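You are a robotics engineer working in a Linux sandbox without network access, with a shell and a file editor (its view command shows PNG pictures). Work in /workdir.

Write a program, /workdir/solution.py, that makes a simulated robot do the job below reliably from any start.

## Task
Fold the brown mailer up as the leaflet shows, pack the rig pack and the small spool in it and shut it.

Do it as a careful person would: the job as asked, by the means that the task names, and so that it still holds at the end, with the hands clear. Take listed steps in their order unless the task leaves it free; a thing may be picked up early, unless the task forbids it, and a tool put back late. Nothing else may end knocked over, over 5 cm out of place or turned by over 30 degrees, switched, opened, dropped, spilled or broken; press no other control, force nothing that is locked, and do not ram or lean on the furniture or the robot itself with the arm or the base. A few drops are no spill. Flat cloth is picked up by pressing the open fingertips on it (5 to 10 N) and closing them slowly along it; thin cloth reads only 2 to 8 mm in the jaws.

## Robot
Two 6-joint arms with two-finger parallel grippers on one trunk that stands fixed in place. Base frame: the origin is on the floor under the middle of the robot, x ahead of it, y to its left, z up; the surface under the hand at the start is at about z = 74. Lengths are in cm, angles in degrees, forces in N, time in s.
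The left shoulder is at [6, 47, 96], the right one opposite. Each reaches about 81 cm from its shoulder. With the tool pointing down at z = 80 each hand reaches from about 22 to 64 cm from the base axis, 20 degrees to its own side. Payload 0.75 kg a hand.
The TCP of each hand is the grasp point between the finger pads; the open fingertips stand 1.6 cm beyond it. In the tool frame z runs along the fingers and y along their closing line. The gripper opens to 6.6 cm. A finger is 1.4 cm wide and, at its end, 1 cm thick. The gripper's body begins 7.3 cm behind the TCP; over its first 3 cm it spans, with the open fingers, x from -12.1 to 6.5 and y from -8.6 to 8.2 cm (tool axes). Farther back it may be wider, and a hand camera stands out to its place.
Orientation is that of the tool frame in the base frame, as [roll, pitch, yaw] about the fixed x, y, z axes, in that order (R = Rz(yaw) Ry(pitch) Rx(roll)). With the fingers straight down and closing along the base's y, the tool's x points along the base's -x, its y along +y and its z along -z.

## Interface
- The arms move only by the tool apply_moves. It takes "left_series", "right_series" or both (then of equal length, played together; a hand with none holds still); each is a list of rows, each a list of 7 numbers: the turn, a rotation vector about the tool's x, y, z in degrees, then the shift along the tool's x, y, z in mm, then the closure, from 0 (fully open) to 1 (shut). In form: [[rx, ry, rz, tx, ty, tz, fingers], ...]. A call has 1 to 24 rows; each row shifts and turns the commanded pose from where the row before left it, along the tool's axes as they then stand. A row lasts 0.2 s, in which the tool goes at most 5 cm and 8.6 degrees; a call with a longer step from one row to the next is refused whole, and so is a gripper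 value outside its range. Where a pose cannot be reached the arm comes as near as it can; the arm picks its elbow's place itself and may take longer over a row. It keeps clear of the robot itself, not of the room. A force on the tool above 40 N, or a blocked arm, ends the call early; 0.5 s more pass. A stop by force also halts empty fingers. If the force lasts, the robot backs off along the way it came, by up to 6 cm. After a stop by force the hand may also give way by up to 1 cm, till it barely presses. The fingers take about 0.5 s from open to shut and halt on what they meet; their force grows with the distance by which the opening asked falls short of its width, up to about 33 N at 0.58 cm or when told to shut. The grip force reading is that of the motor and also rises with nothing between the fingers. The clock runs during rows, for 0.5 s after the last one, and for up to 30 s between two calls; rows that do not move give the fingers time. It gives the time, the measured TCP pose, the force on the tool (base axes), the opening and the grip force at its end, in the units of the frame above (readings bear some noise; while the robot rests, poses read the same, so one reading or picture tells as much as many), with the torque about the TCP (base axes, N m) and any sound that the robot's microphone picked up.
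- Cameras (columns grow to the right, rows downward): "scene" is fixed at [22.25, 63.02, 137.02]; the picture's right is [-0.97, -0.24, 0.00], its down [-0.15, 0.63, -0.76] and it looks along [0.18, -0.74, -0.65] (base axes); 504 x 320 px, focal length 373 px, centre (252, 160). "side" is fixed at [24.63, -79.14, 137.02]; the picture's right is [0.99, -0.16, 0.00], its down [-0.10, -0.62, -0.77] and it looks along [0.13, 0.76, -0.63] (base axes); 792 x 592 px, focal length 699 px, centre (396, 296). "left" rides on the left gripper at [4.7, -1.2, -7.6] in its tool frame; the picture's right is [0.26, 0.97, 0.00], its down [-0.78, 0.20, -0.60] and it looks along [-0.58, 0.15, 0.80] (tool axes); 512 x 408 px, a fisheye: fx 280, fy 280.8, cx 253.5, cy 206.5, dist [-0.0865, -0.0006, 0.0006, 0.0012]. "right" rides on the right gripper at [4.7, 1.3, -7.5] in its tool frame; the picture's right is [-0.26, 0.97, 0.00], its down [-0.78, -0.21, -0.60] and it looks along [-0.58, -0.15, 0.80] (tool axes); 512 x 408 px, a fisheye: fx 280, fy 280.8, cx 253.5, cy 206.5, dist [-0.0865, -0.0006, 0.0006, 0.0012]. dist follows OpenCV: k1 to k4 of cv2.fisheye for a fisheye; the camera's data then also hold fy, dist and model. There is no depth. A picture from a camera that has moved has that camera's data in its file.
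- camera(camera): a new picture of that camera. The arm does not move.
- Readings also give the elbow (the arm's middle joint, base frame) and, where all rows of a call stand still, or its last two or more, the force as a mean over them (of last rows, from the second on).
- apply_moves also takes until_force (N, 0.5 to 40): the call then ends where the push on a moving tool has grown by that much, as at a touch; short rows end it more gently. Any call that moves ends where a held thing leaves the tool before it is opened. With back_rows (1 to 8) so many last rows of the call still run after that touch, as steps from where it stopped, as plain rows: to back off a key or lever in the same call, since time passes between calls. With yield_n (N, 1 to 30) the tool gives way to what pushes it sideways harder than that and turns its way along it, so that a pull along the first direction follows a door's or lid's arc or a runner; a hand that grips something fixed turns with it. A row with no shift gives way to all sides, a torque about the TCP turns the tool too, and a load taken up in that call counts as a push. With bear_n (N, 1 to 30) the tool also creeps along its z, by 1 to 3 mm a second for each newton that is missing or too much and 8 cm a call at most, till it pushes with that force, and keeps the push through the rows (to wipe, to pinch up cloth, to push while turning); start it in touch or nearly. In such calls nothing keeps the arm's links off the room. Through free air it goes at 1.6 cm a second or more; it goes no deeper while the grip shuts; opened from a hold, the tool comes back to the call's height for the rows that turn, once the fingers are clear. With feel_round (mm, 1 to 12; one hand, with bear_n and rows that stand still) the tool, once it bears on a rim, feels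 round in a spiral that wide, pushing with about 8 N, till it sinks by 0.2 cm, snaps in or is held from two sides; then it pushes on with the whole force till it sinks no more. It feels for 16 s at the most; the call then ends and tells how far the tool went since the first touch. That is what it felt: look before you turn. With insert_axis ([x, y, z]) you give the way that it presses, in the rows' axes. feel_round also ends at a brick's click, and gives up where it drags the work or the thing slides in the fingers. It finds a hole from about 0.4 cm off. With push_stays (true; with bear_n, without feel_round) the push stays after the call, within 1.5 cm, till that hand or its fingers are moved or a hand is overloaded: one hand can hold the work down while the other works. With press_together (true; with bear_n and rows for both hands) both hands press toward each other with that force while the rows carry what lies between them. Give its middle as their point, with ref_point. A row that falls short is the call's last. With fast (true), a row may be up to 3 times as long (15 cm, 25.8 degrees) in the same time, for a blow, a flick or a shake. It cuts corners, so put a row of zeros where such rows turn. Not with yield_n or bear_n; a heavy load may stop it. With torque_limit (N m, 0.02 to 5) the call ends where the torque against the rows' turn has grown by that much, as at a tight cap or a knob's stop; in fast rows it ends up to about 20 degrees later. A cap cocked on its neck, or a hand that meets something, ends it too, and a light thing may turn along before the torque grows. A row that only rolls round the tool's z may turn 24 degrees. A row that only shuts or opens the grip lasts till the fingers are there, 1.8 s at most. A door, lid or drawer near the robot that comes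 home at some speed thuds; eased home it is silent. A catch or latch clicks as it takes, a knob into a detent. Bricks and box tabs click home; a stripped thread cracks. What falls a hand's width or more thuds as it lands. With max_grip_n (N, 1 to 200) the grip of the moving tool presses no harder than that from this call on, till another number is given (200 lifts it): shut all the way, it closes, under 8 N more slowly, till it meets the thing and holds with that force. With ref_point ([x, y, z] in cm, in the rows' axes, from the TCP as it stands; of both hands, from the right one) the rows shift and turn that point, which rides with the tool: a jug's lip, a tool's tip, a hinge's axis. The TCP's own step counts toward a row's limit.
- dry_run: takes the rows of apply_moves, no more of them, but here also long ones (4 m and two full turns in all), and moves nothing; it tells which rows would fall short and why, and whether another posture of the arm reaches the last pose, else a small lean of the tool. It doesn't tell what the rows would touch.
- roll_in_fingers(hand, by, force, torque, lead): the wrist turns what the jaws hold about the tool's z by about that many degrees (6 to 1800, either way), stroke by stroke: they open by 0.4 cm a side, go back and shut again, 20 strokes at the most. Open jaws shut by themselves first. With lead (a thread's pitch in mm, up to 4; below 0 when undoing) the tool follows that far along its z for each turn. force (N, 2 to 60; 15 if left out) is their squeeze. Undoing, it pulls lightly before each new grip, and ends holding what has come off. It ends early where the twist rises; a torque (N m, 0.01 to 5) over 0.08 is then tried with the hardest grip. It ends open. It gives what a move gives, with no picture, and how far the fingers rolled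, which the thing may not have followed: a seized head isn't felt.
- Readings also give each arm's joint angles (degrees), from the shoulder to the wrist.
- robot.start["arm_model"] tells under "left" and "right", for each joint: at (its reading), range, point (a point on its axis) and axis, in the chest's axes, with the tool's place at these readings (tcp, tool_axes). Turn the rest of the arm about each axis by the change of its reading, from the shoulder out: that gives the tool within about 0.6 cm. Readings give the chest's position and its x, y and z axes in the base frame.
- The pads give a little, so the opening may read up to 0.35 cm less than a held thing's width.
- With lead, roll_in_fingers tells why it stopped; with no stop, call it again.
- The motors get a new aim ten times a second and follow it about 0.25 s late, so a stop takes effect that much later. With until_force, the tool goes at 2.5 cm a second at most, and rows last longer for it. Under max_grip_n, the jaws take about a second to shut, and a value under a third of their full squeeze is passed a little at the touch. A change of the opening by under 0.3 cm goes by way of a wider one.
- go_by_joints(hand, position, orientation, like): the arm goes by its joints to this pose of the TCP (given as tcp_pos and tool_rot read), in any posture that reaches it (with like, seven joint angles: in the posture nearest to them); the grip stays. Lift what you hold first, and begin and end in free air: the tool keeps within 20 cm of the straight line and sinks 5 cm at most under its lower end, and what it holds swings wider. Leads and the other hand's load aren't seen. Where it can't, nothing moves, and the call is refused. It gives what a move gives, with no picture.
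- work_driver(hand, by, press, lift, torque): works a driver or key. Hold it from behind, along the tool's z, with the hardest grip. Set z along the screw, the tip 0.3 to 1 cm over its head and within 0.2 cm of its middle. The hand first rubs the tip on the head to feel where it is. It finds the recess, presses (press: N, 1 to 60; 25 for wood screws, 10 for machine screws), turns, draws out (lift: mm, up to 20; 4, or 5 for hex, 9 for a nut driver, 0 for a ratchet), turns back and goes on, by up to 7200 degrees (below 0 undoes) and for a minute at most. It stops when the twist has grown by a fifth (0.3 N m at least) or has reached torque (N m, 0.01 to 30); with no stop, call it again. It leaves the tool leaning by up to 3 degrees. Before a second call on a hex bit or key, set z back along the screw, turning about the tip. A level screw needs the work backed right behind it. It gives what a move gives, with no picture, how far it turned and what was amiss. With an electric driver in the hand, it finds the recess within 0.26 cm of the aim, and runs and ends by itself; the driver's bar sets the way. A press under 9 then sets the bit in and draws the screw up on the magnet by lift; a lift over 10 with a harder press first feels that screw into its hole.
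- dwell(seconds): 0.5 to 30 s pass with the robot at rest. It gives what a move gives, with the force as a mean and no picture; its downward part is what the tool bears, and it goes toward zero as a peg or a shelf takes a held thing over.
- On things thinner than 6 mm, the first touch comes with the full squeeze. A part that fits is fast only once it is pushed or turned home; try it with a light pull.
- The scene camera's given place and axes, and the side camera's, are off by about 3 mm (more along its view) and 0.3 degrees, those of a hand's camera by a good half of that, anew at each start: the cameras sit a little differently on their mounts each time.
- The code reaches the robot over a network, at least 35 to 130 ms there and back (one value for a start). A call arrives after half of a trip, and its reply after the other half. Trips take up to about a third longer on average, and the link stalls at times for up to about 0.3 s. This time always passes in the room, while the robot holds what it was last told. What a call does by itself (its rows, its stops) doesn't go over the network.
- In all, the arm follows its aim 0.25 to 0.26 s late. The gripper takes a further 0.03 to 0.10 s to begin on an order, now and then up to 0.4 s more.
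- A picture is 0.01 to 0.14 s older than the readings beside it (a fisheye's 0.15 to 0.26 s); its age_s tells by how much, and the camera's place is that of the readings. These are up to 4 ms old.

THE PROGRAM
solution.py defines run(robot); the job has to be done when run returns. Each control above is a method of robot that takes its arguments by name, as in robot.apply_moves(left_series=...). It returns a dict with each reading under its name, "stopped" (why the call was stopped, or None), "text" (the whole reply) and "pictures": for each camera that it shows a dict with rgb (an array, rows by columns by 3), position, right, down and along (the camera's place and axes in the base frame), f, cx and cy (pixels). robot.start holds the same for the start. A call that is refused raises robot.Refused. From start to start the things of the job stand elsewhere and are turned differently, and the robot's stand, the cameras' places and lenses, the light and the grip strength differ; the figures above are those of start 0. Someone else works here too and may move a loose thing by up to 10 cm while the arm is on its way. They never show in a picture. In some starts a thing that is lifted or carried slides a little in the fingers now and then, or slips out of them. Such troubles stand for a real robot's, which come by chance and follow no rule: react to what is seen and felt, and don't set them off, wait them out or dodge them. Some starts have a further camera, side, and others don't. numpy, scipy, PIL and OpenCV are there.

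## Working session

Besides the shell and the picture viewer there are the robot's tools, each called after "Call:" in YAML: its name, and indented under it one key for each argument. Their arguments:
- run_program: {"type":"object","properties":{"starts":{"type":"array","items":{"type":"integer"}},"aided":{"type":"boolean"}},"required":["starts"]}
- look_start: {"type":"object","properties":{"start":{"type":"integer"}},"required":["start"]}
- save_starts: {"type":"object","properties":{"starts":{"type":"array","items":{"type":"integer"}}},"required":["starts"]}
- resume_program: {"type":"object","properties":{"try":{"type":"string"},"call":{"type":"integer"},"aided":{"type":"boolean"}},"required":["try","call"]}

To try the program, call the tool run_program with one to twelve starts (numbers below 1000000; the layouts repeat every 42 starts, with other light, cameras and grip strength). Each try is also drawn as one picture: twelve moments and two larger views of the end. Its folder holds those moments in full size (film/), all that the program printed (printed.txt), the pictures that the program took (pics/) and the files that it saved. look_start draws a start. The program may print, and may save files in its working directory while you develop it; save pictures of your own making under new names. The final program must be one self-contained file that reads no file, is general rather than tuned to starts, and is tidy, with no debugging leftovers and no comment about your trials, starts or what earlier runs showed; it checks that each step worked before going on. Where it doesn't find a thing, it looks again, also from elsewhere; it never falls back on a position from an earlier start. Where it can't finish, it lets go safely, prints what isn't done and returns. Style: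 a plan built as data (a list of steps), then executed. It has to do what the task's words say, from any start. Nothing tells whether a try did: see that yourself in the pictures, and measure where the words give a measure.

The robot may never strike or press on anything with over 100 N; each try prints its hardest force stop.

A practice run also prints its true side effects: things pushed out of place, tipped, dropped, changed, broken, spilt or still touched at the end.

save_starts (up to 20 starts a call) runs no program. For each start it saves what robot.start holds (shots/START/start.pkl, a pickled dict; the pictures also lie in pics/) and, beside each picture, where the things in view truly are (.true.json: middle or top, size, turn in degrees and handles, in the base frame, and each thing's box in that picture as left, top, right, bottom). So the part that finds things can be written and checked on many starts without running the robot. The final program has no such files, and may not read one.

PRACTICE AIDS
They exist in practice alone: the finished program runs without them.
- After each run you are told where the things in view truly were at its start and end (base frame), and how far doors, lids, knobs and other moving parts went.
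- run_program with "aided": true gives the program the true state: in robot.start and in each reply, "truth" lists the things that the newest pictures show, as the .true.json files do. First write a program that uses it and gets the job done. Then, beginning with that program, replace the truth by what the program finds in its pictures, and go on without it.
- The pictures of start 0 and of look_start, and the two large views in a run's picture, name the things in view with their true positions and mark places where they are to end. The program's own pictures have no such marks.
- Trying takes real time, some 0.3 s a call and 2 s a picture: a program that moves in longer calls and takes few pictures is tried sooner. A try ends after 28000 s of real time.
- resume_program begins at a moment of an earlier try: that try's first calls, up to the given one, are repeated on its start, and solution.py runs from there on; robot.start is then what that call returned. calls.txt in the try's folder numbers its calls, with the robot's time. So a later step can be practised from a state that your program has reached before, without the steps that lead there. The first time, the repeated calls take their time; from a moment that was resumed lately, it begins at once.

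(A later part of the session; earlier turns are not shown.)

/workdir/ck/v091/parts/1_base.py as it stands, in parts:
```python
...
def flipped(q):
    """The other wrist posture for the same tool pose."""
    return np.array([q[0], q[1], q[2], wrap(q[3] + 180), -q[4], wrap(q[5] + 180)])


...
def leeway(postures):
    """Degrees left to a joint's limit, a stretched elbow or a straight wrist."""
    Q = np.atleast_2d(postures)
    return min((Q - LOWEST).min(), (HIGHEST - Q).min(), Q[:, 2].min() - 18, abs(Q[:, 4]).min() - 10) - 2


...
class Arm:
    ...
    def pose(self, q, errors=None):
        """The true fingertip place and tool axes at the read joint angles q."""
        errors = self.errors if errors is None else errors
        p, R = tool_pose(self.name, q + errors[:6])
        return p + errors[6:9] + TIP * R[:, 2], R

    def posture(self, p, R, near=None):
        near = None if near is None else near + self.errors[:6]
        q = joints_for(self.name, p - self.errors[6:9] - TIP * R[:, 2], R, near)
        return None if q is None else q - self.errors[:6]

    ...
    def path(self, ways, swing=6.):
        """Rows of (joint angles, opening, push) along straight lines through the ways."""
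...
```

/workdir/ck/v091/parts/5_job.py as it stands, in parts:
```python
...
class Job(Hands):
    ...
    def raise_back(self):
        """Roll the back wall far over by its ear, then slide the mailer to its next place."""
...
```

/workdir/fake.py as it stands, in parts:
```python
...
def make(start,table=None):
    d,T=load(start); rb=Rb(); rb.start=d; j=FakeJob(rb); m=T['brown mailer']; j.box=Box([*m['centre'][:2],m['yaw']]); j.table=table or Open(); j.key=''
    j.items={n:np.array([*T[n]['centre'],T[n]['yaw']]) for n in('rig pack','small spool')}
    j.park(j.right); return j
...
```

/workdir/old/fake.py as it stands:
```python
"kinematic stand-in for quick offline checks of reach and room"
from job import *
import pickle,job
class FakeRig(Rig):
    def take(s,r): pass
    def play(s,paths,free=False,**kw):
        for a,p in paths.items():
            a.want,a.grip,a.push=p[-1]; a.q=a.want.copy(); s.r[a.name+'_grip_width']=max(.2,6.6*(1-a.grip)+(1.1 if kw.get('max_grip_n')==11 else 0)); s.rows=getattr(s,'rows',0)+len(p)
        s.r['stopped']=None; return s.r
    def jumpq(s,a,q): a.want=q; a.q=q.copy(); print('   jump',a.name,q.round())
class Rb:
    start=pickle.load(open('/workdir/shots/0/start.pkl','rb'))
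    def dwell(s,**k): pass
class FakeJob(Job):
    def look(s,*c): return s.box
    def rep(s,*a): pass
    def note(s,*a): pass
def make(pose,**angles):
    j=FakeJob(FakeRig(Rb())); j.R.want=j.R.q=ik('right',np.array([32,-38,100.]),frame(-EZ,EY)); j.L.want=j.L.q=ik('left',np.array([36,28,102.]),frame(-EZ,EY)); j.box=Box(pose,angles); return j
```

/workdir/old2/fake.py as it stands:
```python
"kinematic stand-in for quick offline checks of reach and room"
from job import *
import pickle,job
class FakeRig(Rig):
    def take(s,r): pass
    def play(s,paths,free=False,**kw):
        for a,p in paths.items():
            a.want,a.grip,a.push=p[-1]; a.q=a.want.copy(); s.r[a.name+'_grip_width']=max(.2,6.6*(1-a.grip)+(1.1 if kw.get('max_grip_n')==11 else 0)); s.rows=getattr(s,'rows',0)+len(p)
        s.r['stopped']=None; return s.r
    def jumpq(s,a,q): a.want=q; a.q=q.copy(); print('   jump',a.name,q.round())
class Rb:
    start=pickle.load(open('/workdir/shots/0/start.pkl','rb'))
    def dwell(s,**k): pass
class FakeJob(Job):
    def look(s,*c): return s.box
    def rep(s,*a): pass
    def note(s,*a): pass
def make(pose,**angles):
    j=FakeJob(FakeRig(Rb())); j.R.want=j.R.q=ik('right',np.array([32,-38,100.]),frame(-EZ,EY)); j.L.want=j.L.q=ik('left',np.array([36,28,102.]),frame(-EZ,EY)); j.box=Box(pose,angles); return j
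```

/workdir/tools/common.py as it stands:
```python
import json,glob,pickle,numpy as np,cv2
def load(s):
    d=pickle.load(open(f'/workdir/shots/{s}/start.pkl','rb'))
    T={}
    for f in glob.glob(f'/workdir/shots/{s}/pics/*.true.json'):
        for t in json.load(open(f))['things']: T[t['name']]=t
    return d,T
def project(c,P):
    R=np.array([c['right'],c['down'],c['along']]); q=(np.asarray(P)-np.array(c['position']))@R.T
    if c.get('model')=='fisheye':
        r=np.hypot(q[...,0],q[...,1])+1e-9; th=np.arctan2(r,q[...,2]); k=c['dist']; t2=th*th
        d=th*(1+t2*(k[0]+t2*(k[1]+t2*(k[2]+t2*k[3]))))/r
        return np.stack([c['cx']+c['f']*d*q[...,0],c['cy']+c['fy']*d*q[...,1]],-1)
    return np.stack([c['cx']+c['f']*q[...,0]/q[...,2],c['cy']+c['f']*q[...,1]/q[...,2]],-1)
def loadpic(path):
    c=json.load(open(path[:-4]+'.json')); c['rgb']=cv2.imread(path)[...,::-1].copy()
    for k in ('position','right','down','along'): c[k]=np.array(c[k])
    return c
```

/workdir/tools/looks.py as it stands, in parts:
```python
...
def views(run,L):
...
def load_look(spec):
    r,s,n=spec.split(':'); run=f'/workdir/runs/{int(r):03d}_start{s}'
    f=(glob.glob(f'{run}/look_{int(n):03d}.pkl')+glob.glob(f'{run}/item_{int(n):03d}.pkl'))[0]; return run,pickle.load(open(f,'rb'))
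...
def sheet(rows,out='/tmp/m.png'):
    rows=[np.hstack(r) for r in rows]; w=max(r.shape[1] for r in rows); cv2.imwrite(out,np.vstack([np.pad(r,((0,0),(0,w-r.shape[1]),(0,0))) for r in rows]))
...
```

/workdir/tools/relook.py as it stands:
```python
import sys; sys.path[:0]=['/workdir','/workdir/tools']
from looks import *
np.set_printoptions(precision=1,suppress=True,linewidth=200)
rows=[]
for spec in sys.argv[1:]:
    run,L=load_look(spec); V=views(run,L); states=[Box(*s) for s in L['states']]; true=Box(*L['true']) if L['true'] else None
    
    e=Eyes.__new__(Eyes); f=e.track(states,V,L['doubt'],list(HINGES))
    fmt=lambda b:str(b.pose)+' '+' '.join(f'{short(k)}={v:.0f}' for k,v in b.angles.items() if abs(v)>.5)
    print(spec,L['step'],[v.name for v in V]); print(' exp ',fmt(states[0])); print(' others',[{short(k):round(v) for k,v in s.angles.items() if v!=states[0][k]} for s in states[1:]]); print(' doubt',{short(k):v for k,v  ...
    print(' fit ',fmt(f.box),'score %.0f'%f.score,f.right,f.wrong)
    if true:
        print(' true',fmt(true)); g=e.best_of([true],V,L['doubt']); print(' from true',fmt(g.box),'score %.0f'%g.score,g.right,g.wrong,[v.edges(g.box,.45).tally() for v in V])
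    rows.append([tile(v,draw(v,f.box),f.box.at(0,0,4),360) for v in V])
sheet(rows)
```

View /tmp/m.png

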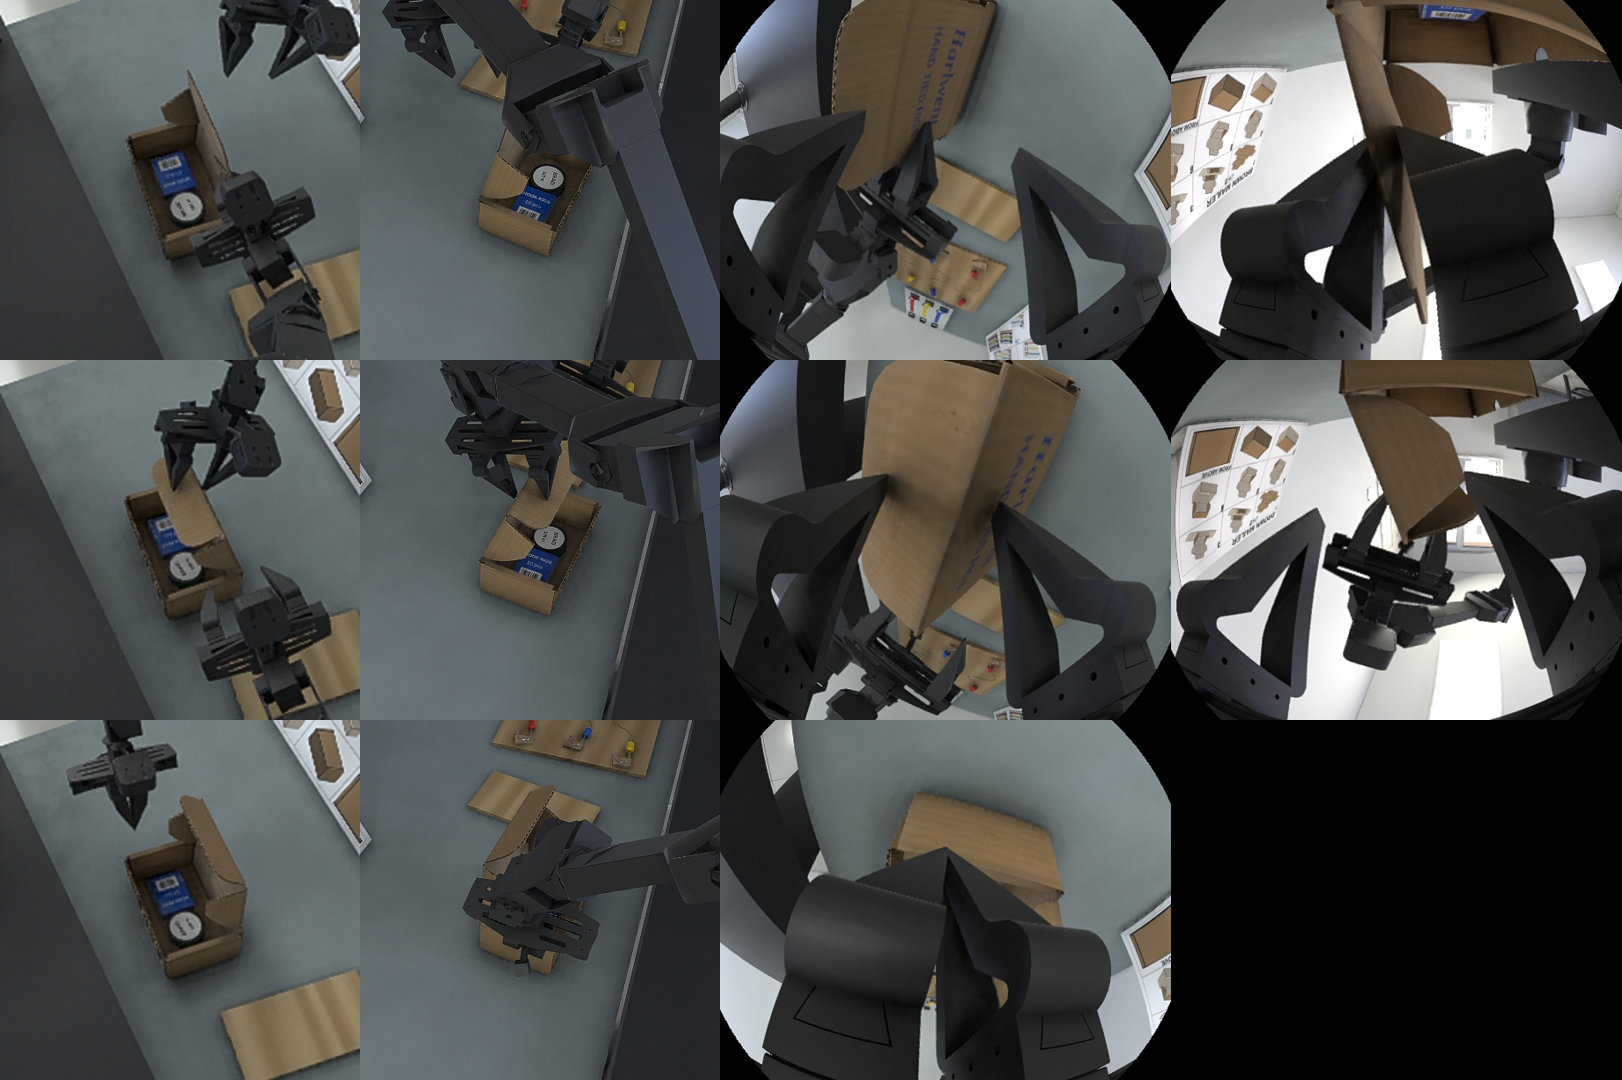

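```bash
cd /workdir && for d in runs/089_* runs/09[01]_*; do if grep -q '^curl_tuck' $d/log.txt; then echo "$(basename $d): $(sed -n '/^curl_tuck/,$p' $d/log.txt | grep -v '^end' | head -14 | sed 's/  */ /g; s/ c[0-9]*$//; s/front=[0-9]*//; s/back=[0-9]*//; s/[ti][LR]=[0-9]*//g; s/[tiobf]e\?[LR][+-][0-9]*//g; s/@[0-9]*//' | tr -d '\n' | sed 's/  */ /g; s/< *>//g' | cut -c1-330)"; fi; done
```

```text
089_start59: curl_tuck lid=17 <wR-7> 12,90 31.9,10.0,-99 < wL-13 tuck-5> 32.5,9.7,-97 lid=26 tuck=103 wR=103 <wL-14>prop 0,25,60,30 33.3,9.6,-100 lid=35 tuck=86 <wL-12>tuck_in stop 453 row 21 (left hand): left the tool 33.7,9.7,-103 lid=85 tuck=91 <wL-12 tuck-7>press_lid 90 <wL-12 tuck-7>
089_start61: curl_tuck lid=16 <wR-7> 9,90 <wR-7 > lid=20 tuck=107 wR=104 prop 1.5,25,60,210 tuck_in 31.1,10.7,-99 lid=96 tuck=82 <tuck+7>press_lid 90 <tuck+7> <tuck-12>ALL DONE
089_start62: curl_tuck lid=18 <wR-11> 9,90 <wR-12> lid=20 tuck=103 wR=104 prop 0,25,60,300 <wR+13>tuck_in stop 435 row 11 (left hand): left the tool 31.6,10.5,-100 lid=95 tuck=84 <wR+14 tuck+7>press_lid 90 <wR+14 tuck+7>
089_start63: curl_tuck lid=16 < wR-11 tuck-11> 12,90 < wR-13 tuck-7> tuck=111 wR=104 prop 1.5,25,60,300 tuck_in lid=95 tuck=84 wR=101 < wR+6 tuck+10>press_lid 90 < wR+6 tuck+11> <wR+6 tuck+5>ALL DONE
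089_start64: curl_tuck lid=15 <wR-9> 12,90 <wR-17> lid=18 tuck=109 wR=104 prop 1.5,25,60,300 tuck_in 31.6,10.5,-100 lid=96 tuck=83 <tuck+9>press_lid 90 wR=101 <tuck+9>ALL DONE
089_start65: curl_tuck lid=16 < wR-8> 9,90 < wR-10> lid=20 tuck=110 wR=104 prop 1.5,25,50,30 tuck_in lid=95 tuck=84 <tuck+6>press_lid 90 <tuck+6> <tuck+6>ALL DONE
090_start68: curl_tuck 31.6,10.6,-98 lid=18 TILT1 12,90 lid=21 tuck=108 wR=104 prop 0,25,60,30 tuck_in stop 368 row 19 (left hand): left the tool lid=85 tuck=90 wR=108 <tuck+6>press_lid 90  lid=92 tuck=86 wR=125 <lid-8 wR-20>press_lid
090_start71: curl_tuck lid=17 9,90 lid=20 tuck=104 wR=104 prop 1.5,25,50,30 tuck_in lid=97 tuck=82 press_lid 90 ALL DONE
090_start72: curl_tuck lid=16 <wR-6> 12,90 32.1,10.0,-95 lid=25 tuck=108 wR=103 prop 0,18,60,300 stop 435 row 9 (left hand): left the tool STUCK stop 436 row 1 (left hand): left the tool 31.9,9.9,-100 lid=6 tuck=62 hold_down 22,90 clasp_lid 14,1 
090_start74: curl_tuck lid=18 TILT1  12,90  31.1,10.0,-97 tuck=102 wR=104 prop 0,25,60,30 lid=21 <wR+6>tuck_in 30.8,10.4,-96 lid=96 tuck=83 <lid-5 wR+6 tuck+8>press_lid 90 <wR+6 tuck+8> <lid-16 wR+6>
090_start75: curl_tuck lid=16 9,90 lid=19 tuck=104 wR=104 prop 3,18,50,0 tuck_in stop 489 row 6 (left hand): left the tool stop 491 row 6 (left hand): left the tool stop 493 row 11 (left hand): left the tool 32.0,13.3,-101 lid=95 tuck=84 press_lid 90 
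090_start76: curl_tuck lid=18 <wR-20> 9,90 < wR-18> lid=21 tuck=105 wR=104 prop 0,25,60,30 tuck_in 31.9,10.5,-100 lid=95 tuck=84 <tuck+7>press_lid 90 ALL DONE
090_start77: curl_tuck lid=16 TILT1  12,90 TILT1  32.8,9.9,-96 lid=23 tuck=89 wR=103 prop 0,18,60,300 tuck_in 32.8,10.1,-100 lid=86 wR=109 press_lid 90 lid=93 tuck=85 wR=126 <wR-21>ALL DONE
090_start78: curl_tuck lid=18 TILT1 12,90 tuck=106 wR=104 prop 0,25,50,30 lid=21 tuck_in 31.8,10.4,-100 lid=95 tuck=84 <tuck+10>press_lid 90 < tuck+10>ALL DONE
091_start109: curl_tuck lid=16 12,90 lid=21 tuck=103 wR=104 prop 1.5,25,60,300 tuck_in stop 457 row 19 (left hand): left the tool 32.5,10.3,-102 lid=94 tuck=85 wL=89 <wL+8>press_lid 90 <wL+8> <wL+8>ALL DONE
091_start110: curl_tuck lid=16  9,90 lid=20 tuck=104 wR=104 <wL+6>prop 0,25,60,30 <wL+6>tuck_in stop 364 row 7 (left hand): left the tool lid=84 tuck=93 wR=114 <wR-9 wL+5 tuck-6>press_lid 90 <wR-9 wL+5 tuck-5> 31.7,10.6,-99 lid=92 tuck=87 wR=130 <wR-25 wL+5>
091_start112: curl_tuck lid=16 12,90 lid=20 tuck=106 wR=104 prop 0,25,60,30 tuck_in lid=95 tuck=84 <tuck+6>press_lid 90 < tuck+6> <tuck+5>ALL DONE
091_start115: curl_tuck lid=15 <wL-6> 9,90 lid=24 tuck=88 wR=103 prop 1.5,25,60,300 tuck_in 32.0,10.6,-102 lid=93 tuck=85 <tuck+8>press_lid 90 <tuck+7> <tuck+7>ALL DONE
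091_start80: curl_tuck lid=17 TILT1 9,90 TILT1  lid=21 tuck=97 wR=104 <wR-8>prop 1.5,25,60,210 tuck_in 31.7,10.4,-100 lid=93 tuck=85 <tuck+6>press_lid 90 <tuck+7>ALL DONE
091_start82: curl_tuck lid=16 <wR-8> 9,90 <wR-12> 32.8,9.7,-97 lid=23 tuck=88 wR=104 <tuck-11>hold_down 22,90 lid=5 tuck=50 clasp_lid 14,1 32.3,10.2,-99 lid=2 wR=172 curl_tuck lid=18 
```

```bash
cd /workdir && export OMP_NUM_THREADS=1; ls runs/091_start83/item_4[5-7]*; sed -n 461,472p runs/091_start83/calls.txt; cat > /tmp/v.py <<'E'
import sys; sys.path[:0]=['/workdir','/workdir/tools']
from looks import *
np.set_printoptions(precision=2,suppress=True,linewidth=200)
rows=[]
for spec in sys.argv[1:]:
    run,L=load_look(spec); V=views(run,L)
    a=L['arms']['right']; p,R=a.pose(a.q); print(spec,'tip',p,'want',a.pose(a.want)[0],'z',R[:,2],'y',R[:,1],a.width,a.errors, L.get('truth',{}).get('small spool',{}).get('centre'))
    for v in V:
        if v.name=='right': rows.append(np.ascontiguousarray(v.raw[...,::-1]))
sheet([rows])
E
python /tmp/v.py 91:83:466 91:83:471
```

```text
runs/091_start83/item_451.pkl
runs/091_start83/item_461.pkl
runs/091_start83/item_463.pkl
runs/091_start83/item_466.pkl
runs/091_start83/item_476.pkl
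461 689.9 s camera
462 690.0 s camera
463 690.1 s camera
464 699.1 s apply_moves
465 702.7 s apply_moves
466 702.7 s camera
467 705.0 s apply_moves
468 706.3 s apply_moves
469 707.9 s apply_moves
470 709.1 s apply_moves
471 709.1 s camera
472 709.2 s camera
91:83:466 tip [42.61 -6.91 83.41] want [42.52 -6.72 83.52] z [-0.05  0.13 -0.99] y [-0.94 -0.34  0.01] 6.59 [-1.76 -0.68 -0.14  6.68 -0.42  3.9  -0.05 -0.69 -0.18  0.12  0.23  0.01] [42.1, -5.7, 75.7]
91:83:471 tip [41.83 -6.82 82.82] want [41.92 -6.74 82.58] z [-0.05  0.13 -0.99] y [-0.94 -0.34  0.01] 2.84 [-1.76 -0.68 -0.14  6.68 -0.42  3.9  -0.05 -0.69 -0.18  0.12  0.23  0.01] None
```

View /tmp/m.png

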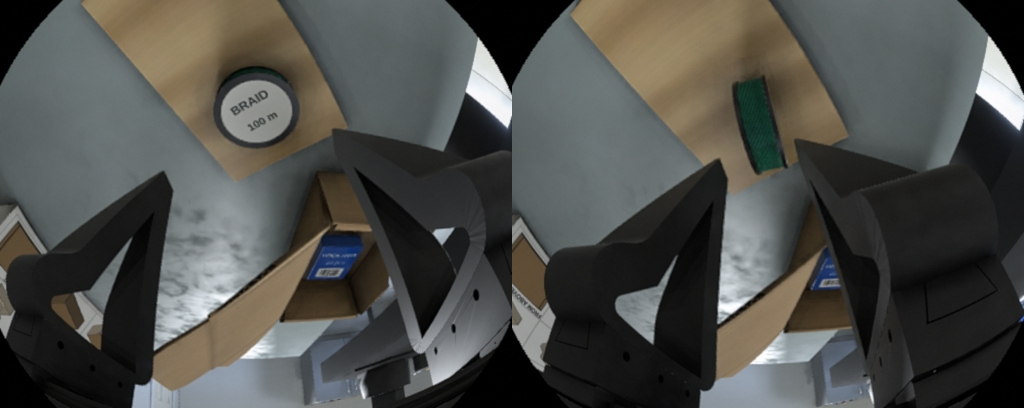

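```bash
cd /workdir && for d in runs/089_* runs/09[01]_*; do if grep -q '^pack small' $d/log.txt; then echo "$(basename $d): $(sed -n '/^pack rig/,/^hold_lid/p' $d/log.txt | grep -E 'item right|inhand|STUCK|^    [0-9]' | head -12 | sed 's/item right \[[^]]*\]//; s/  */ /g; s/inhand \[[^]]*\] true/H/' | tr -d '\n' | sed 's/  */ /g' | cut -c1-300)"; fi; done
```

```text
089_start59:  20,100,270,21 <[-1.2 -0.6 0. -0.6]> 20,102,270,21 <[-0.2 -0.1 0. -0.4]> H [ 0.1 -0.1 -0.2] <[-0. 0.1 0.7 0.5]> inbox [-3.1 0.2 1.1] 20,160,90,-8 <[-0.6 -0.7 0. 0. ]> STUCK the hand missed the small spool 20,160,90,-8 <[-0.1 -0.1 0. 0. ]> H [-0.1 0.1 0.1]
089_start61:  20,37.9,270,27 <[-0.5 -0.4 0. 0.5]> H [-1. -0.1 0. ] <[ 0.1 -0.5 0.7 2.5]> inbox [-3. -0.1 1.1] 20,140,270,15 <[-0.4 -0.9 0. 0. ]> H [-0.2 -0.1 0. ] <[-0.2 -0.6 0.7 0. ]> inbox [ 3.3 -0. 1.1]
089_start62:  <[0.1 0.1 0. 1.5]> 20,33.5,90,-21 <[ 0.1 -0.2 0. 0.6]> H [-0.1 -0. 0.2] <[ 0.2 -0.1 0.7 -2. ]> inbox [-2.4 -0.1 1.1] 20,320,90,-8 <[-0. -0.2 0. 0. ]> H [-0.4 -0. -0. ] <[0.1 0.1 0.7 0. ]> inbox [ 3.8 -0.3 1.1]
089_start63:  <[ 0.4 -0.6 0. 2.3]> 20,122,270,21 <[ 0.4 -0.7 0. 1.7]> H [ 0.1 -0.1 0.2] <[ 0.4 -0.8 0.7 -0.5]> inbox [-3.2 -0.4 1.1] 20,120,270,15 <[ 0.1 -0.8 0. 0. ]> H [-0. -0.1 0.2] <[ 0.2 -0.6 0.7 0. ]> inbox [ 3.4 -0.3 1.1]
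089_start64:  20,56.7,270,21 <[-0.4 -0.1 0. -0.3]> H [-0.4 0.1 0. ] <[-0.1 -0.2 0.7 1.1]> inbox [-2.7 0.5 1.1] 20,160,90,-8 <[-0.3 -0.3 0. 0. ]> H [0.2 0.1 0.1] <[-0.2 0.1 0.7 0. ]> inbox [3.7 0.5 1.1]
089_start65:  <[ 0.4 -0.1 0. -0.5]> 20,109,270,21 <[ 0.4 -0.1 0. 0.1]> H [ 0.1 -0.1 0. ] <[ 0.4 -0.2 0.7 -0.9]> inbox [-2.8 -0.8 1.1] <[ 0.5 -0.1 0. 0. ]> 20,100,270,15 <[ 0.5 -0.1 0. 0. ]> H [ 0. -0. 0.1] <[ 0.2 -0. 0.7 0. ]> inbox [ 3.8 -0.6 1.1]
090_start68:  20,5.88,90,-21 <[-0.7 0.4 0. 0.1]> H [ 0.1 -0.1 -0.1] <[-0.3 0.5 0.7 -0.6]> inbox [-2.2 0.6 1.1] 20,340,90,0 <[-0.7 0.2 0. 0. ]> H [-0.5 -0.2 -0. ] <[-0.3 0.5 0.7 0. ]> inbox [4.2 0.3 1.1]
090_start71:  20,5.6,90,-21 <[-0.2 -0.4 0. 0.7]> H [-0.6 -0.2 0.2] <[ 0.4 0.1 0.7 -0.8]> inbox [-2.2 -0.5 1.1] 20,320,90,-8 <[ 0. -0.2 0. 0. ]> H [-0.7 -0.1 0.1] <[0.3 0.1 0.7 0. ]> inbox [ 3.8 -0.4 1.1]
090_start72:  20,155,90,-21 <[-0.1 -0.1 0. -0.5]> H [ 0.3 -0.1 0.1] <[ 0.1 -0.1 0.7 -1.9]> inbox [-2.6 -0.2 1.1] 20,340,90,0 <[-0.1 -0. 0. 0. ]> H [-0.1 -0.2 -0. ] <[-0. 0.2 0.7 0. ]> inbox [ 3.8 -0.1 1.1]
090_start74:  20,81.5,270,21 <[-0.6 -0.6 0. 0.3]> H [-1.1 -0. 0.2] <[ 0.2 -0.7 0.7 3. ]> inbox [-2.7 -0.5 1.1] 20,160,90,-8 <[-0.2 -0.8 0. 0. ]> H [ 0.4 -0. 0.1] <[ 0.3 -0.4 0.7 0. ]> inbox [ 3.4 -0.6 1.1]
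090_start75:  20,24.1,90,-33 <[-0.3 -0.4 -0.9 -1. ]> H [-0.6 -0. 0.6] <[-0. -0. -0.2 -0.8]> inbox [-3.3 -0.1 1.1] 20,340,90,-15 H [-0.3 0. 0.2]
090_start76:  20,98.2,270,21 <[-0.1 -0.5 0. 0.6]> H [-0.1 0. 0.1] <[ 0. -0.3 0.7 -1. ]> inbox [-3.2 0.2 1.1] 20,160,90,-8 <[-0.3 -0.7 0. 0. ]> H [0.5 0.2 0.1] <[-0.1 -0.5 0.7 0. ]> inbox [3.4 0. 1.1]
090_start77:  <[-0. 0.3 0. -0.1]> 20,102,270,21 <[-0.1 0.1 0. 0.5]> H [ 0.1 -0.2 -0.3] <[ 0.4 -0. 0.7 0.1]> inbox [-2.8 -0. 1.1] 20,160,90,-8 <[-0.2 -0.4 0. 0. ]> H [ 0.5 -0. 0. ] <[0.1 0.3 0.7 0. ]> inbox [ 4.3 -0. 1.1]
090_start78:  20,19.5,90,-21 <[-0.2 -0.6 0. 0.1]> H [-0.1 0.1 -0.1] <[ 0.3 -0.3 0.7 -1.5]> inbox [-2.9 -0.4 1.1] 20,0,90,-15 <[-0. -0.5 0. 0. ]> H [ 0.1 0.1 -0. ] <[ 0.2 -0.3 0.7 0. ]> inbox [ 3.3 -0.3 1.1]
091_start109:  <[ 0.4 0.1 0. -0.3]> 20,-5.25,90,-27 <[ 0.6 -0.2 0. -0.1]> H [ 0.2 -0.2 0. ] <[ 0.8 0. 0.7 -0.9]> inbox [-2.5 -0.8 1.1] 20,340,90,-8 <[ 0.2 -0.4 0. 0. ]> H [ 0. -0.1 -0.1] <[0.5 0.1 0.7 0. ]> inbox [ 4.2 -1.3 1.1]
091_start110:  <[0.7 0.6 0. 0.8]> 20,5.75,90,-27 <[1. 0.6 0. 0.6]> H [-0.2 -0.2 0.1] <[ 0.6 0.5 0.7 -1.2]> inbox [-2. -0.8 1.1] 20,340,90,-8 <[0.7 0.5 0. 0. ]> H [-0.1 -0.2 0.2] <[ 0.6 0.4 -0.3 0. ]> TILT23 inbox [ 4. -0.6 2.1]
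091_start112:  <[ 0.5 -0.3 0. 1.8]> 20,78.8,270,21 <[-0.1 -0.6 0. 1.7]> H [-1. 0. 0.1] <[ 0.5 -0.4 0.7 -1.7]> inbox [-3. -0.4 1.1] 20,160,90,-8 <[ 0.3 -0.7 0. 0. ]> H [ 0.1 0.1 -0.1] <[ 0.4 -0.4 0.7 0. ]> inbox [ 2.8 -0.1 1.1]
091_start115:  20,91.6,270,21 <[-1.3 -0.2 0. 1.6]> H [-1.3 -0.1 -0. ] <[ 0.1 0.4 0.7 -0.4]> inbox [-2.6 0.3 1.1] 20,160,90,-8 <[-0.6 -0.4 0. 0. ]> H [ 0.5 -0.1 -0. ] <[-0.1 0.2 0.7 0. ]> inbox [3.2 0.4 1.1]
091_start47:  <[ 0.1 -0.6 0. -0.4]> 20,69.6,90,-21 <[ 0.1 -0.7 0. -0.5]> H [-0.4 0.1 -0.1] <[ 0.4 -0.5 0.7 -1.1]> inbox [-3.7 -0.3 1.1] <[ 0.3 -0.5 0. 0. ]> 20,340,90,-8 <[ 0. -0.6 0. 0. ]> H [ 0.3 0. -0.1] <[ 0.3 -0.5 0.7 0. ]> inbox [ 2.4 -0.2 1.1]
091_start80:  20,317,90,-21 <[-0.3 -0.5 0. 0.7]> H [-0.7 -0.1 -0.1] <[ 0.2 -0.1 0.7 0.3]> inbox [-2.6 0.3 1.1] 20,320,90,-8 <[ 0.1 -0.1 0. 0. ]> H [ 0.1 -0.1 0.1] <[0.2 0. 0.7 0. ]> inbox [2.9 0.1 1.1]
091_start82:  <[0.6 0.1 0. 0.1]> 20,81.1,270,21 <[ 0.8 -0. 0. 0.4]> H [ 0.1 -0.1 -0. ] <[ 0.5 0.1 0.7 -0.6]> inbox [-2.7 -0.4 1.1] 20,160,270,8 <[ 0.6 -0.2 0. 0. ]> H [ 0. -0.1 -0.1] <[0.5 0. 0.7 0. ]> inbox [ 3.1 -0.3 1.1]
091_start83:  20,38.1,90,-21 <[-0.3 -0.2 0. -0.4]> H [ 0.1 -0.1 0.2] <[-0.1 0.1 0.7 -0.1]> inbox [-2.1 -0.2 1.1] 20,200,270,8 <[-0.3 -0.6 0. 0. ]> STUCK the hand missed the small spool STUCK the small spool is not to be seen STUCK the small spool is not to be seen STUCK the small spool is not to be seen STUCK th
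```

```bash
cd /workdir && export OMP_NUM_THREADS=1; python tools/looks.py 91:69:032 91:69:038; cp /tmp/m.png /tmp/m1.png; python - <<'E'
import cv2,numpy as np
a=cv2.imread('/tmp/m1.png'); t=cv2.imread('/workdir/runs/091_start69/table.png'); t=cv2.resize(t,None,fx=2,fy=2,interpolation=cv2.INTER_NEAREST)
f=cv2.imread('/workdir/runs/091_start69/film/'+sorted(__import__('os').listdir('/workdir/runs/091_start69/film'))[0]); f=cv2.resize(f,(f.shape[1]*320//f.shape[0],320))
r=np.hstack([t,f]); w=max(a.shape[1],r.shape[1])
cv2.imwrite('/tmp/m.png',np.vstack([np.pad(x,((0,0),(0,w-x.shape[1]),(0,0))) for x in (a,r)]))
E
grep -h "^drag" -A4 runs/089_*/log.txt runs/09[01]_*/log.txt | grep -E "^drag|@" | head -0; for d in runs/089_* runs/09[01]_*; do if grep -q '^drag' $d/log.txt; then echo "$(basename $d): $(sed -n '/^drag/,/^ratchet/p' $d/log.txt | head -24 | grep -v ratch | sed 's/ c[0-9]*$//; s/@[0-9]*//' | tr -d '\n' | sed 's/  */ /g' | cut -c1-200)"; fi; done
```

```text
089_start59: drag 3,180 29.5,13.1,-91 stop 37 row 10 (left hand): 40 N STUCK 35.2,18.4,-91 
089_start61: drag 3,180 36.2,7.1,-125 34.8,13.2,-122 drag 3,180 34.7,16.3,-121 drag 3,180 34.6,17.5,-120 drag 3,180 34.4,18.3,-120 
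089_start62: drag 3,180 34.7,9.6,-86 36.3,16.9,-86 
089_start63: drag 3,180 33.9,15.6,-98 35.4,18.7,-98 
089_start64: drag 3,180 30.4,6.5,-117 33.0,13.0,-117 drag 3,180 34.3,15.3,-115 drag 3,180 36.3,16.8,-109 drag 3,180 36.1,17.9,-107 
089_start65: drag 3,180 31.7,25.6,-81 stop 38 row 7 (left hand): 40 N STUCK 34.7,20.9,-78 
090_start66: drag 3,180 36.8,11.5,-68 35.9,18.3,-74 
090_start67: drag 3,180 37.8,12.5,-85 36.4,17.9,-86 
090_start68: drag 3,180 32.7,15.3,-103 37.1,17.7,-98 
090_start70: drag 3,180 32.9,8.4,-98 35.8,19.3,-99 
090_start71: drag 3,180 35.2,15.2,-102 37.9,18.6,-98 
090_start73: drag 3,180 35.8,12.2,-82 36.0,20.0,-86 
090_start74: drag 3,180 37.4,12.8,-60 36.2,19.4,-66 
090_start75: drag 3,180 34.2,24.5,-123 36.1,24.0,-116 drag 3,180 37.4,24.0,-111 drag 3,180 drag 3,180 37.8,24.3,-110 
090_start77: drag 3,180 34.2,15.2,-101 35.5,18.8,-100 
090_start78: drag 3,180 31.2,27.5,-85 35.2,22.8,-78 
091_start108: drag 3,180 36.3,11.6,-68 36.1,19.6,-74 
091_start109: drag 3,180 37.3,12.2,-85 stop 37 row 7 (left hand): 40 N STUCK 36.3,15.7,-86 
091_start110: drag 3,180 33.6,15.3,-103 37.0,17.7,-97 
091_start112: drag 3,180 33.0,7.9,-98 stop 37 row 9 (left hand): 40 N STUCK 34.7,15.4,-99 drag 3,180 36.2,18.7,-97 
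091_start115: drag 3,180 35.7,12.2,-82 35.8,19.3,-86 
091_start69: drag 3,180 28.9,11.9,-13 drag 3,180 29.5,11.9,-15 drag 3,180 drag 3,180 drag 3,180 drag 3,180 30.2,12.0,-16 drag 3,180 drag 3,180 drag 3,180 drag
091_start80: drag 3,180 38.1,9.5,-84 36.2,16.3,-87 
091_start81: drag 3,180 33.3,21.2,-61 33.3,19.0,-67 
091_start83: drag 3,180 39.7,26.5,-67 35.2,23.5,-75 
```

View /tmp/m.png

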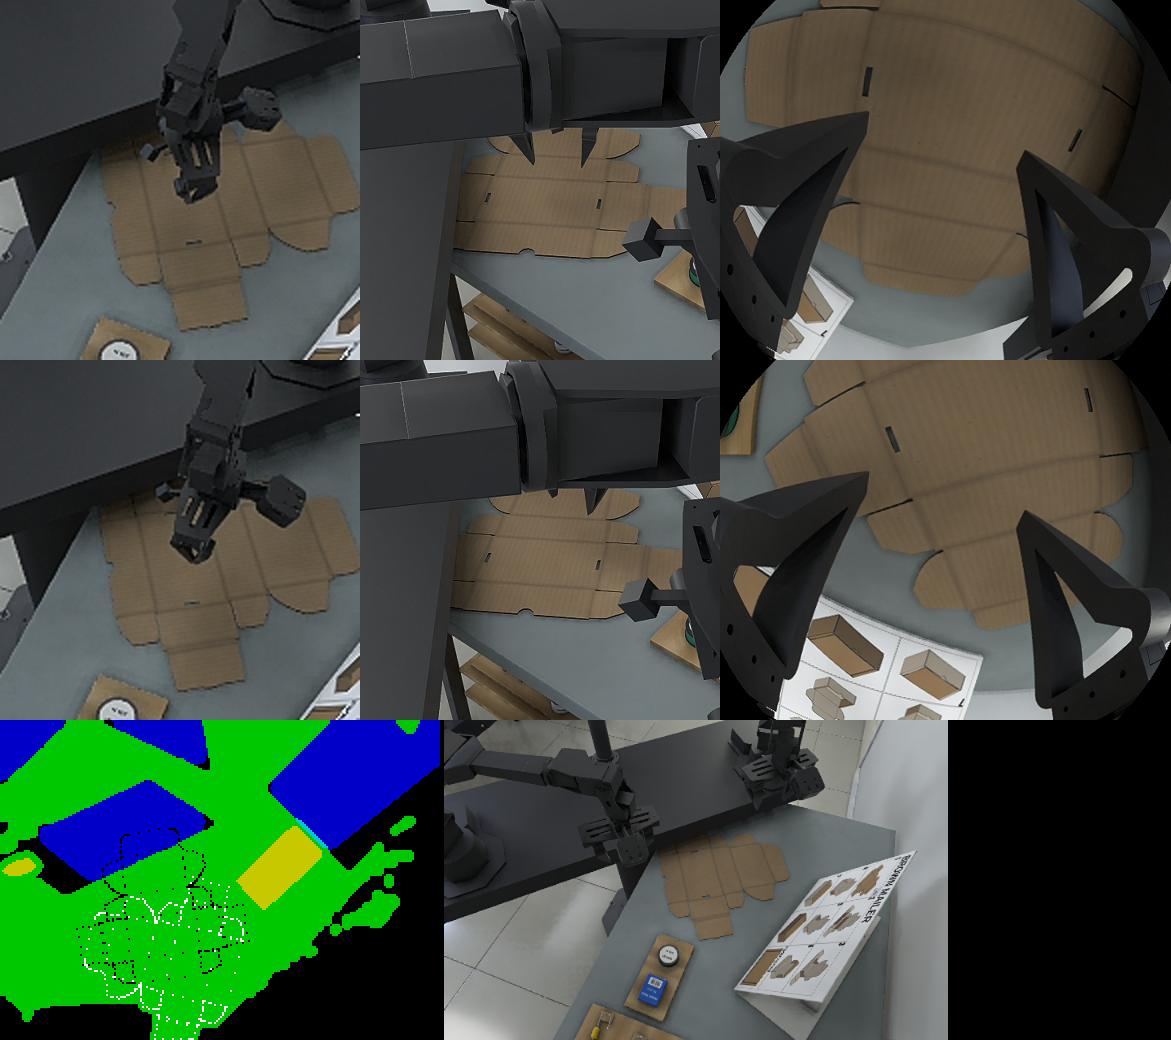

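```bash
cd /workdir && export OMP_NUM_THREADS=1; python tools/relook.py 91:108:260 91:108:267
```

```text
91:108:260 close_left ['scene', 'side', 'left', 'right']
 exp  [ 37.5  15.3 -96.5] front=88 back=88 lid=-46 tuck=-1 beL=94 beR=3 feL=87 feR=-12 oL=1 oR=1 tL=1 iL=1 wL=1 wR=22
 others [{'beL': 90, 'feL': 90, 'oL': 90, 'tL': 79, 'iL': 100}, {'beL': 82, 'feL': 82, 'oL': 51, 'tL': 54, 'iL': 62}, {'beL': 82, 'feL': 82, 'oL': 51, 'tL': 37, 'iL': 67}, {'beL': 86, 'feL': 86, 'oL': 85, 'tL': 48, 'iL': 82}, {'beL': 82, 'feL': 82, 'oL': 52, 'tL': 38, 'iL': -42}, {'beL': 82, 'feL': 82, 'oL': 30, 'tL': 15, 'iL': 15}, {'beL': 82, 'feL': 82, 'oL': 10, 'tL': 3, 'iL': 3}, {'wR': 41}]
 doubt {'x': 1, 'y': 1, 'lid': 8, 'beL': 8, 'feL': 8, 'oL': 8, 'tL': 8, 'iL': 8, 'wR': 8}
 fit  [ 37.5  15.6 -95.4] front=87 back=72 lid=-43 tuck=-2 beL=87 feL=86 feR=-12 oL=56 oR=3 tL=-65 tR=-1 iL=-84 iR=-1 wR=26 score 552 412.0 126.0
 true [ 37.5  15.5 -96. ] front=87 back=88 lid=-46 tuck=-1 beL=89 feL=87 feR=-12 oL=50 tL=54 tR=1 iL=17 iR=1 wR=27
 from true [ 37.5  15.6 -95.3] front=87 back=73 lid=-27 tuck=5 beL=90 feL=89 feR=-12 oL=51 oR=2 tL=54 tR=1 iL=15 wL=-12 wR=28 score 429 317.0 136.0 [array([110.4, 112. ,  40. ]), array([53.6, 51. , 82. ]), array([118.6,  82. ,  39. ]), array([77.9, 46. , 23. ])]
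91:108:267 hold_back ['scene', 'side', 'left', 'right']
 exp  [ 37.5  15.6 -95.4] front=87 back=72 lid=-43 tuck=-2 beL=87 feL=86 feR=-12 oL=56 oR=3 tL=-65 tR=-1 iL=-84 iR=-1 wR=26
 others []
 doubt {'x': 1, 'y': 1}
 fit  [ 37.5  15.7 -95.4] front=87 back=72 lid=-44 tuck=-1 beL=88 feL=86 feR=-12 oL=54 tL=-71 iL=-107 iR=2 wR=25 score 566 391.0 109.0
 true [ 37.5  15.5 -96. ] front=87 back=72 lid=-43 tuck=-2 beL=89 feL=87 feR=-12 oL=49 tL=53 tR=1 iL=17 iR=1 wR=27
 from true [ 37.5  15.7 -95.3] front=87 back=72 lid=-44 tuck=-1 beL=90 feL=87 feR=-13 oL=49 tL=53 tR=1 iL=17 iR=1 wR=25 score 650 409.0 37.0 [array([172.3, 135. ,   5. ]), array([188.2, 109. ,   9. ]), array([149.1,  89. ,  14. ]), array([100.3,  54. ,  26. ])]
```

View /tmp/m.png

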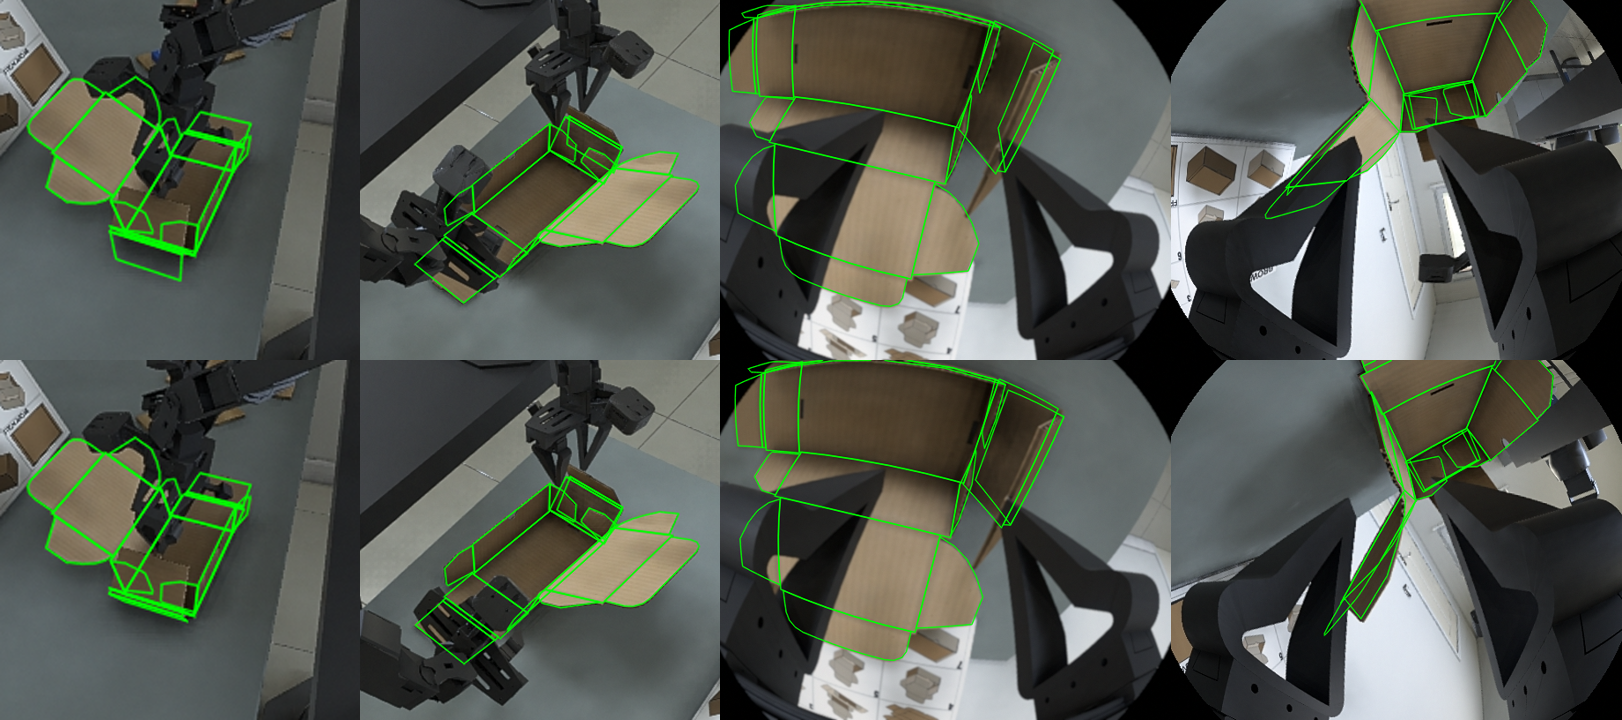

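```bash
cd /workdir && export OMP_NUM_THREADS=1; grep -c LOST runs/089_*/log.txt runs/09[01]_*/log.txt | grep -v ':0'; (python tools/relook.py 91:81:270 91:81:278 91:81:290 | grep -E "fit" | sed 's/.*score/score/' &  python tools/relook.py 90:70:307 $(grep LOST runs/090_start70/log.txt | sed -n '3p;6p' | sed 's/ *@\([0-9]*\).*/90:70:\1/') | grep -E "fit" | sed 's/.*score/score/'; wait)
```

```text
runs/090_start70/log.txt:12
runs/090_start73/log.txt:1
runs/090_start75/log.txt:2
runs/091_start47/log.txt:12
runs/091_start81/log.txt:12
score -92 0.0 93.0
score -72 0.0 72.0
score -60 0.0 65.0
score -24 0.0 43.0
score -84 0.0 98.0
score -69 0.0 84.0
```

```bash
cd /workdir && export OMP_NUM_THREADS=1; cat > tools/errs.py <<'E'
import sys; sys.path[:0]=['/workdir','/workdir/tools']
from looks import *
E={}
for run in sorted(glob.glob('runs/08[3-9]_*')+glob.glob('runs/09*')+glob.glob('runs/1*')):
    F=sorted(glob.glob(run+'/look_*.pkl'))
    if F:
        try: L=pickle.load(open(F[0],'rb')); E[int(run.split('start')[1])]={n:a.errors.copy() for n,a in L['arms'].items()}
        except Exception as e: pass
pickle.dump(E,open('ck/errors.pkl','wb'))
np.set_printoptions(precision=1,suppress=True,linewidth=200)
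for h in('left','right'):
    A=np.array([e[h] for e in E.values()]); print(len(A),h,A.mean(0),A.std(0),abs(A).max(0))
E
python tools/errs.py; cat > /tmp/t.py <<'E'
import sys; sys.path[:0]=['/workdir','/workdir/tools']
from fake import *
L=pickle.load(open('runs/091_start79/look_135.pkl','rb'))
j=make(37); 
for n in('left','right'): j.rig.arms[n].errors[:]=L['arms'][n].errors
j.box=Box(*L['true']); arm=j.left
print(j.box.pose)
def post(arm,ways,flip):
    out=[None]
    for i,way in enumerate(ways):
        q=arm.posture(way.p,way.R,out[-1])
        if q is None: print('  none at',i,len(ways),way.box and (way.box.pose,way.box['back'])); return None
        out.append(flipped(q + arm.errors[:6]) - arm.errors[:6] if flip and len(out) == 1 else q)
    Q=np.array(out[1:]); i=np.argmin([leeway(q) for q in Q]); print('  ',flip,'%.1f'%leeway(Q),i,len(Q),Q[i],ways[i].box and (ways[i].box.pose,round(ways[i].box['back']))); return Q
j.postures=post
try: j.raise_back()
except Stuck as e: print(e)
E
python /tmp/t.py
```

```text
51 left [ 0.1 -0.2 -0.1 -0.1  0.2 -0.2  0.1  0.1 -0.1 -0.   0.1 -0.1] [0.6 0.3 0.3 2.4 1.8 2.4 0.6 0.3 0.1 0.1 0.1 0.1] [1.6 0.6 0.7 6.2 4.4 7.9 1.9 0.8 0.4 0.4 0.3 0.3]
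51 right [-0.2 -0.  -0.1  0.5 -0.6  0.3 -0.1 -0.2 -0.1 -0.   0.  -0. ] [0.6 0.3 0.2 2.3 1.6 2.  0.5 0.3 0.2 0.1 0.1 0.1] [1.9 0.9 0.6 6.7 5.1 7.9 1.3 0.7 0.6 0.3 0.2 0.2]
[ 36.9  18.1 -83. ]
   False -2.3 0 27 [  2.4  40.5  88.5  39.4  77.9 175.3] None
   True -41.1 18 27 [  -1.9   35.7  141.2  -60.5  -58.4 -214.1] (array([ 39. ,  18.1, -67. ]), 131)
   False -41.1 18 27 [  -1.9   35.7  141.2  119.5   66.3 -214.1] (array([ 39. ,  18.1, -67. ]), 131)
   True -2.3 0 27 [   2.4   40.5   88.5 -140.6  -69.9  175.3] None
   False -4.4 0 27 [  2.6  45.6  80.5  37.9  86.1 177.4] None
   True -43.0 18 27 [   1.7   32.1  144.2  -52.5  -53.5 -216. ] (array([ 39. ,  18.1, -67. ]), 131)
   False -43.0 18 27 [   1.7   32.1  144.2  127.5   61.5 -216. ] (array([ 39. ,  18.1, -67. ]), 131)
   True -4.4 0 27 [   2.6   45.6   80.5 -142.1  -78.2  177.4] None
   False -7.2 0 27 [  3.   53.   68.7  36.8  97.4 180.2] None
   True -46.1 18 27 [   7.5   27.6  147.1  -40.2  -46.6 -219.1] (array([ 39. ,  18.1, -67. ]), 131)
   False -46.1 18 27 [   7.5   27.6  147.1  139.8   54.5 -219.1] (array([ 39. ,  18.1, -67. ]), 131)
   True -7.2 0 27 [   3.    53.    68.7 -143.2  -89.5  180.2] None
the left arm has no room for the joints
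```

```bash
cd /workdir && export OMP_NUM_THREADS=1; grep -h inhand runs/089_*/log.txt runs/09[01]_*/log.txt | sed 's/inhand//; s/  */ /g' | paste - - | head -24; python - <<'E'
import sys; sys.path[:0]=['/workdir','/workdir/tools']
from common import load
d,T=load(0)
m=d['arm_model']['left']
print(m.keys() if isinstance(m,dict) else type(m))
print([j['range'] for j in (m['joints'] if isinstance(m,dict) and 'joints' in m else m)])
E
```

```text
 [ 0.4 -0.1 0. ] true [ 0.1 -0.1 -0.2]	 [0.1 0. 0. ] true [-0.1 0.1 0.1]
 [-0.8 -0.3 0. ] true [-1. -0.1 0. ]	 [-0.2 -0.1 0. ] true [-0.2 -0.1 0. ]
 [0. 0. 0.] true [-0.1 -0. 0.2]	 [-0.2 -0.2 0. ] true [-0.4 -0. -0. ]
 [ 0. -0.1 0. ] true [ 0.1 -0.1 0.2]	 [-0.4 -0. 0. ] true [-0. -0.1 0.2]
 [-0.4 0. 0. ] true [-0.4 0.1 0. ]	 [0.2 0.1 0. ] true [0.2 0.1 0.1]
 [ 0. -0.2 0. ] true [ 0.1 -0.1 0. ]	 [-0.2 -0.1 0. ] true [ 0. -0. 0.1]
 [ 0.1 -0.1 0. ] true [ 0.1 -0.1 -0.1]	 [-0.4 -0.2 0. ] true [-0.5 -0.2 -0. ]
 [-0.5 -0.2 0. ] true [-0.6 -0.2 0.2]	 [-0.6 -0.2 0. ] true [-0.7 -0.1 0.1]
 [ 0.3 -0.1 0. ] true [ 0.3 -0.1 0.1]	 [-0.1 -0.1 0. ] true [-0.1 -0.2 -0. ]
 [-1. -0.3 0. ] true [-1.1 -0. 0.2]	 [ 0.5 -0. 0. ] true [ 0.4 -0. 0.1]
 [0. 0. 0.] true [-0.6 -0. 0.6]	 [0. 0. 0.] true [-0.3 0. 0.2]
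 [-0. 0.1 0. ] true [-0.1 0. 0.1]	 [0.6 0. 0. ] true [0.5 0.2 0.1]
 [ 0.6 -0.2 0. ] true [ 0.1 -0.2 -0.3]	 [ 0.5 -0.1 0. ] true [ 0.5 -0. 0. ]
 [0. 0. 0.] true [-0.1 0.1 -0.1]	 [ 0. -0.1 0. ] true [ 0.1 0.1 -0. ]
 [0. 0. 0.] true [ 0.2 -0.2 0. ]	 [ 0.1 -0.1 0. ] true [ 0. -0.1 -0.1]
 [-0.1 -0. 0. ] true [-0.2 -0.2 0.1]	 [ 0.1 -0.1 0. ] true [-0.1 -0.2 0.2]
 [-1. 0.1 0. ] true [-1. 0. 0.1]	 [0.1 0. 0. ] true [ 0.1 0.1 -0.1]
 [-1. -0.1 0. ] true [-1.3 -0.1 -0. ]	 [ 0.5 -0.1 0. ] true [ 0.5 -0.1 -0. ]
 [0. 0. 0.] true [-0.4 0.1 -0.1]	 [ 0.4 -0. 0. ] true [ 0.3 0. -0.1]
 [-0.8 -0.2 0. ] true [-0.7 -0.1 -0.1]	 [ 0.1 -0.1 0. ] true [ 0.1 -0.1 0.1]
 [0.3 0.1 0. ] true [ 0.1 -0.1 -0. ]	 [0.1 0.1 0. ] true [ 0. -0.1 -0.1]
 [0. 0. 0.] true [ 0.1 -0.1 0.2]	
dict_keys(['at', 'range', 'point', 'axis', 'slides', 'tcp', 'tool_axes'])Traceback (most recent call last):
  File "<stdin>", line 6, in <module>
TypeError: string indices must be integers, not 'str'
```

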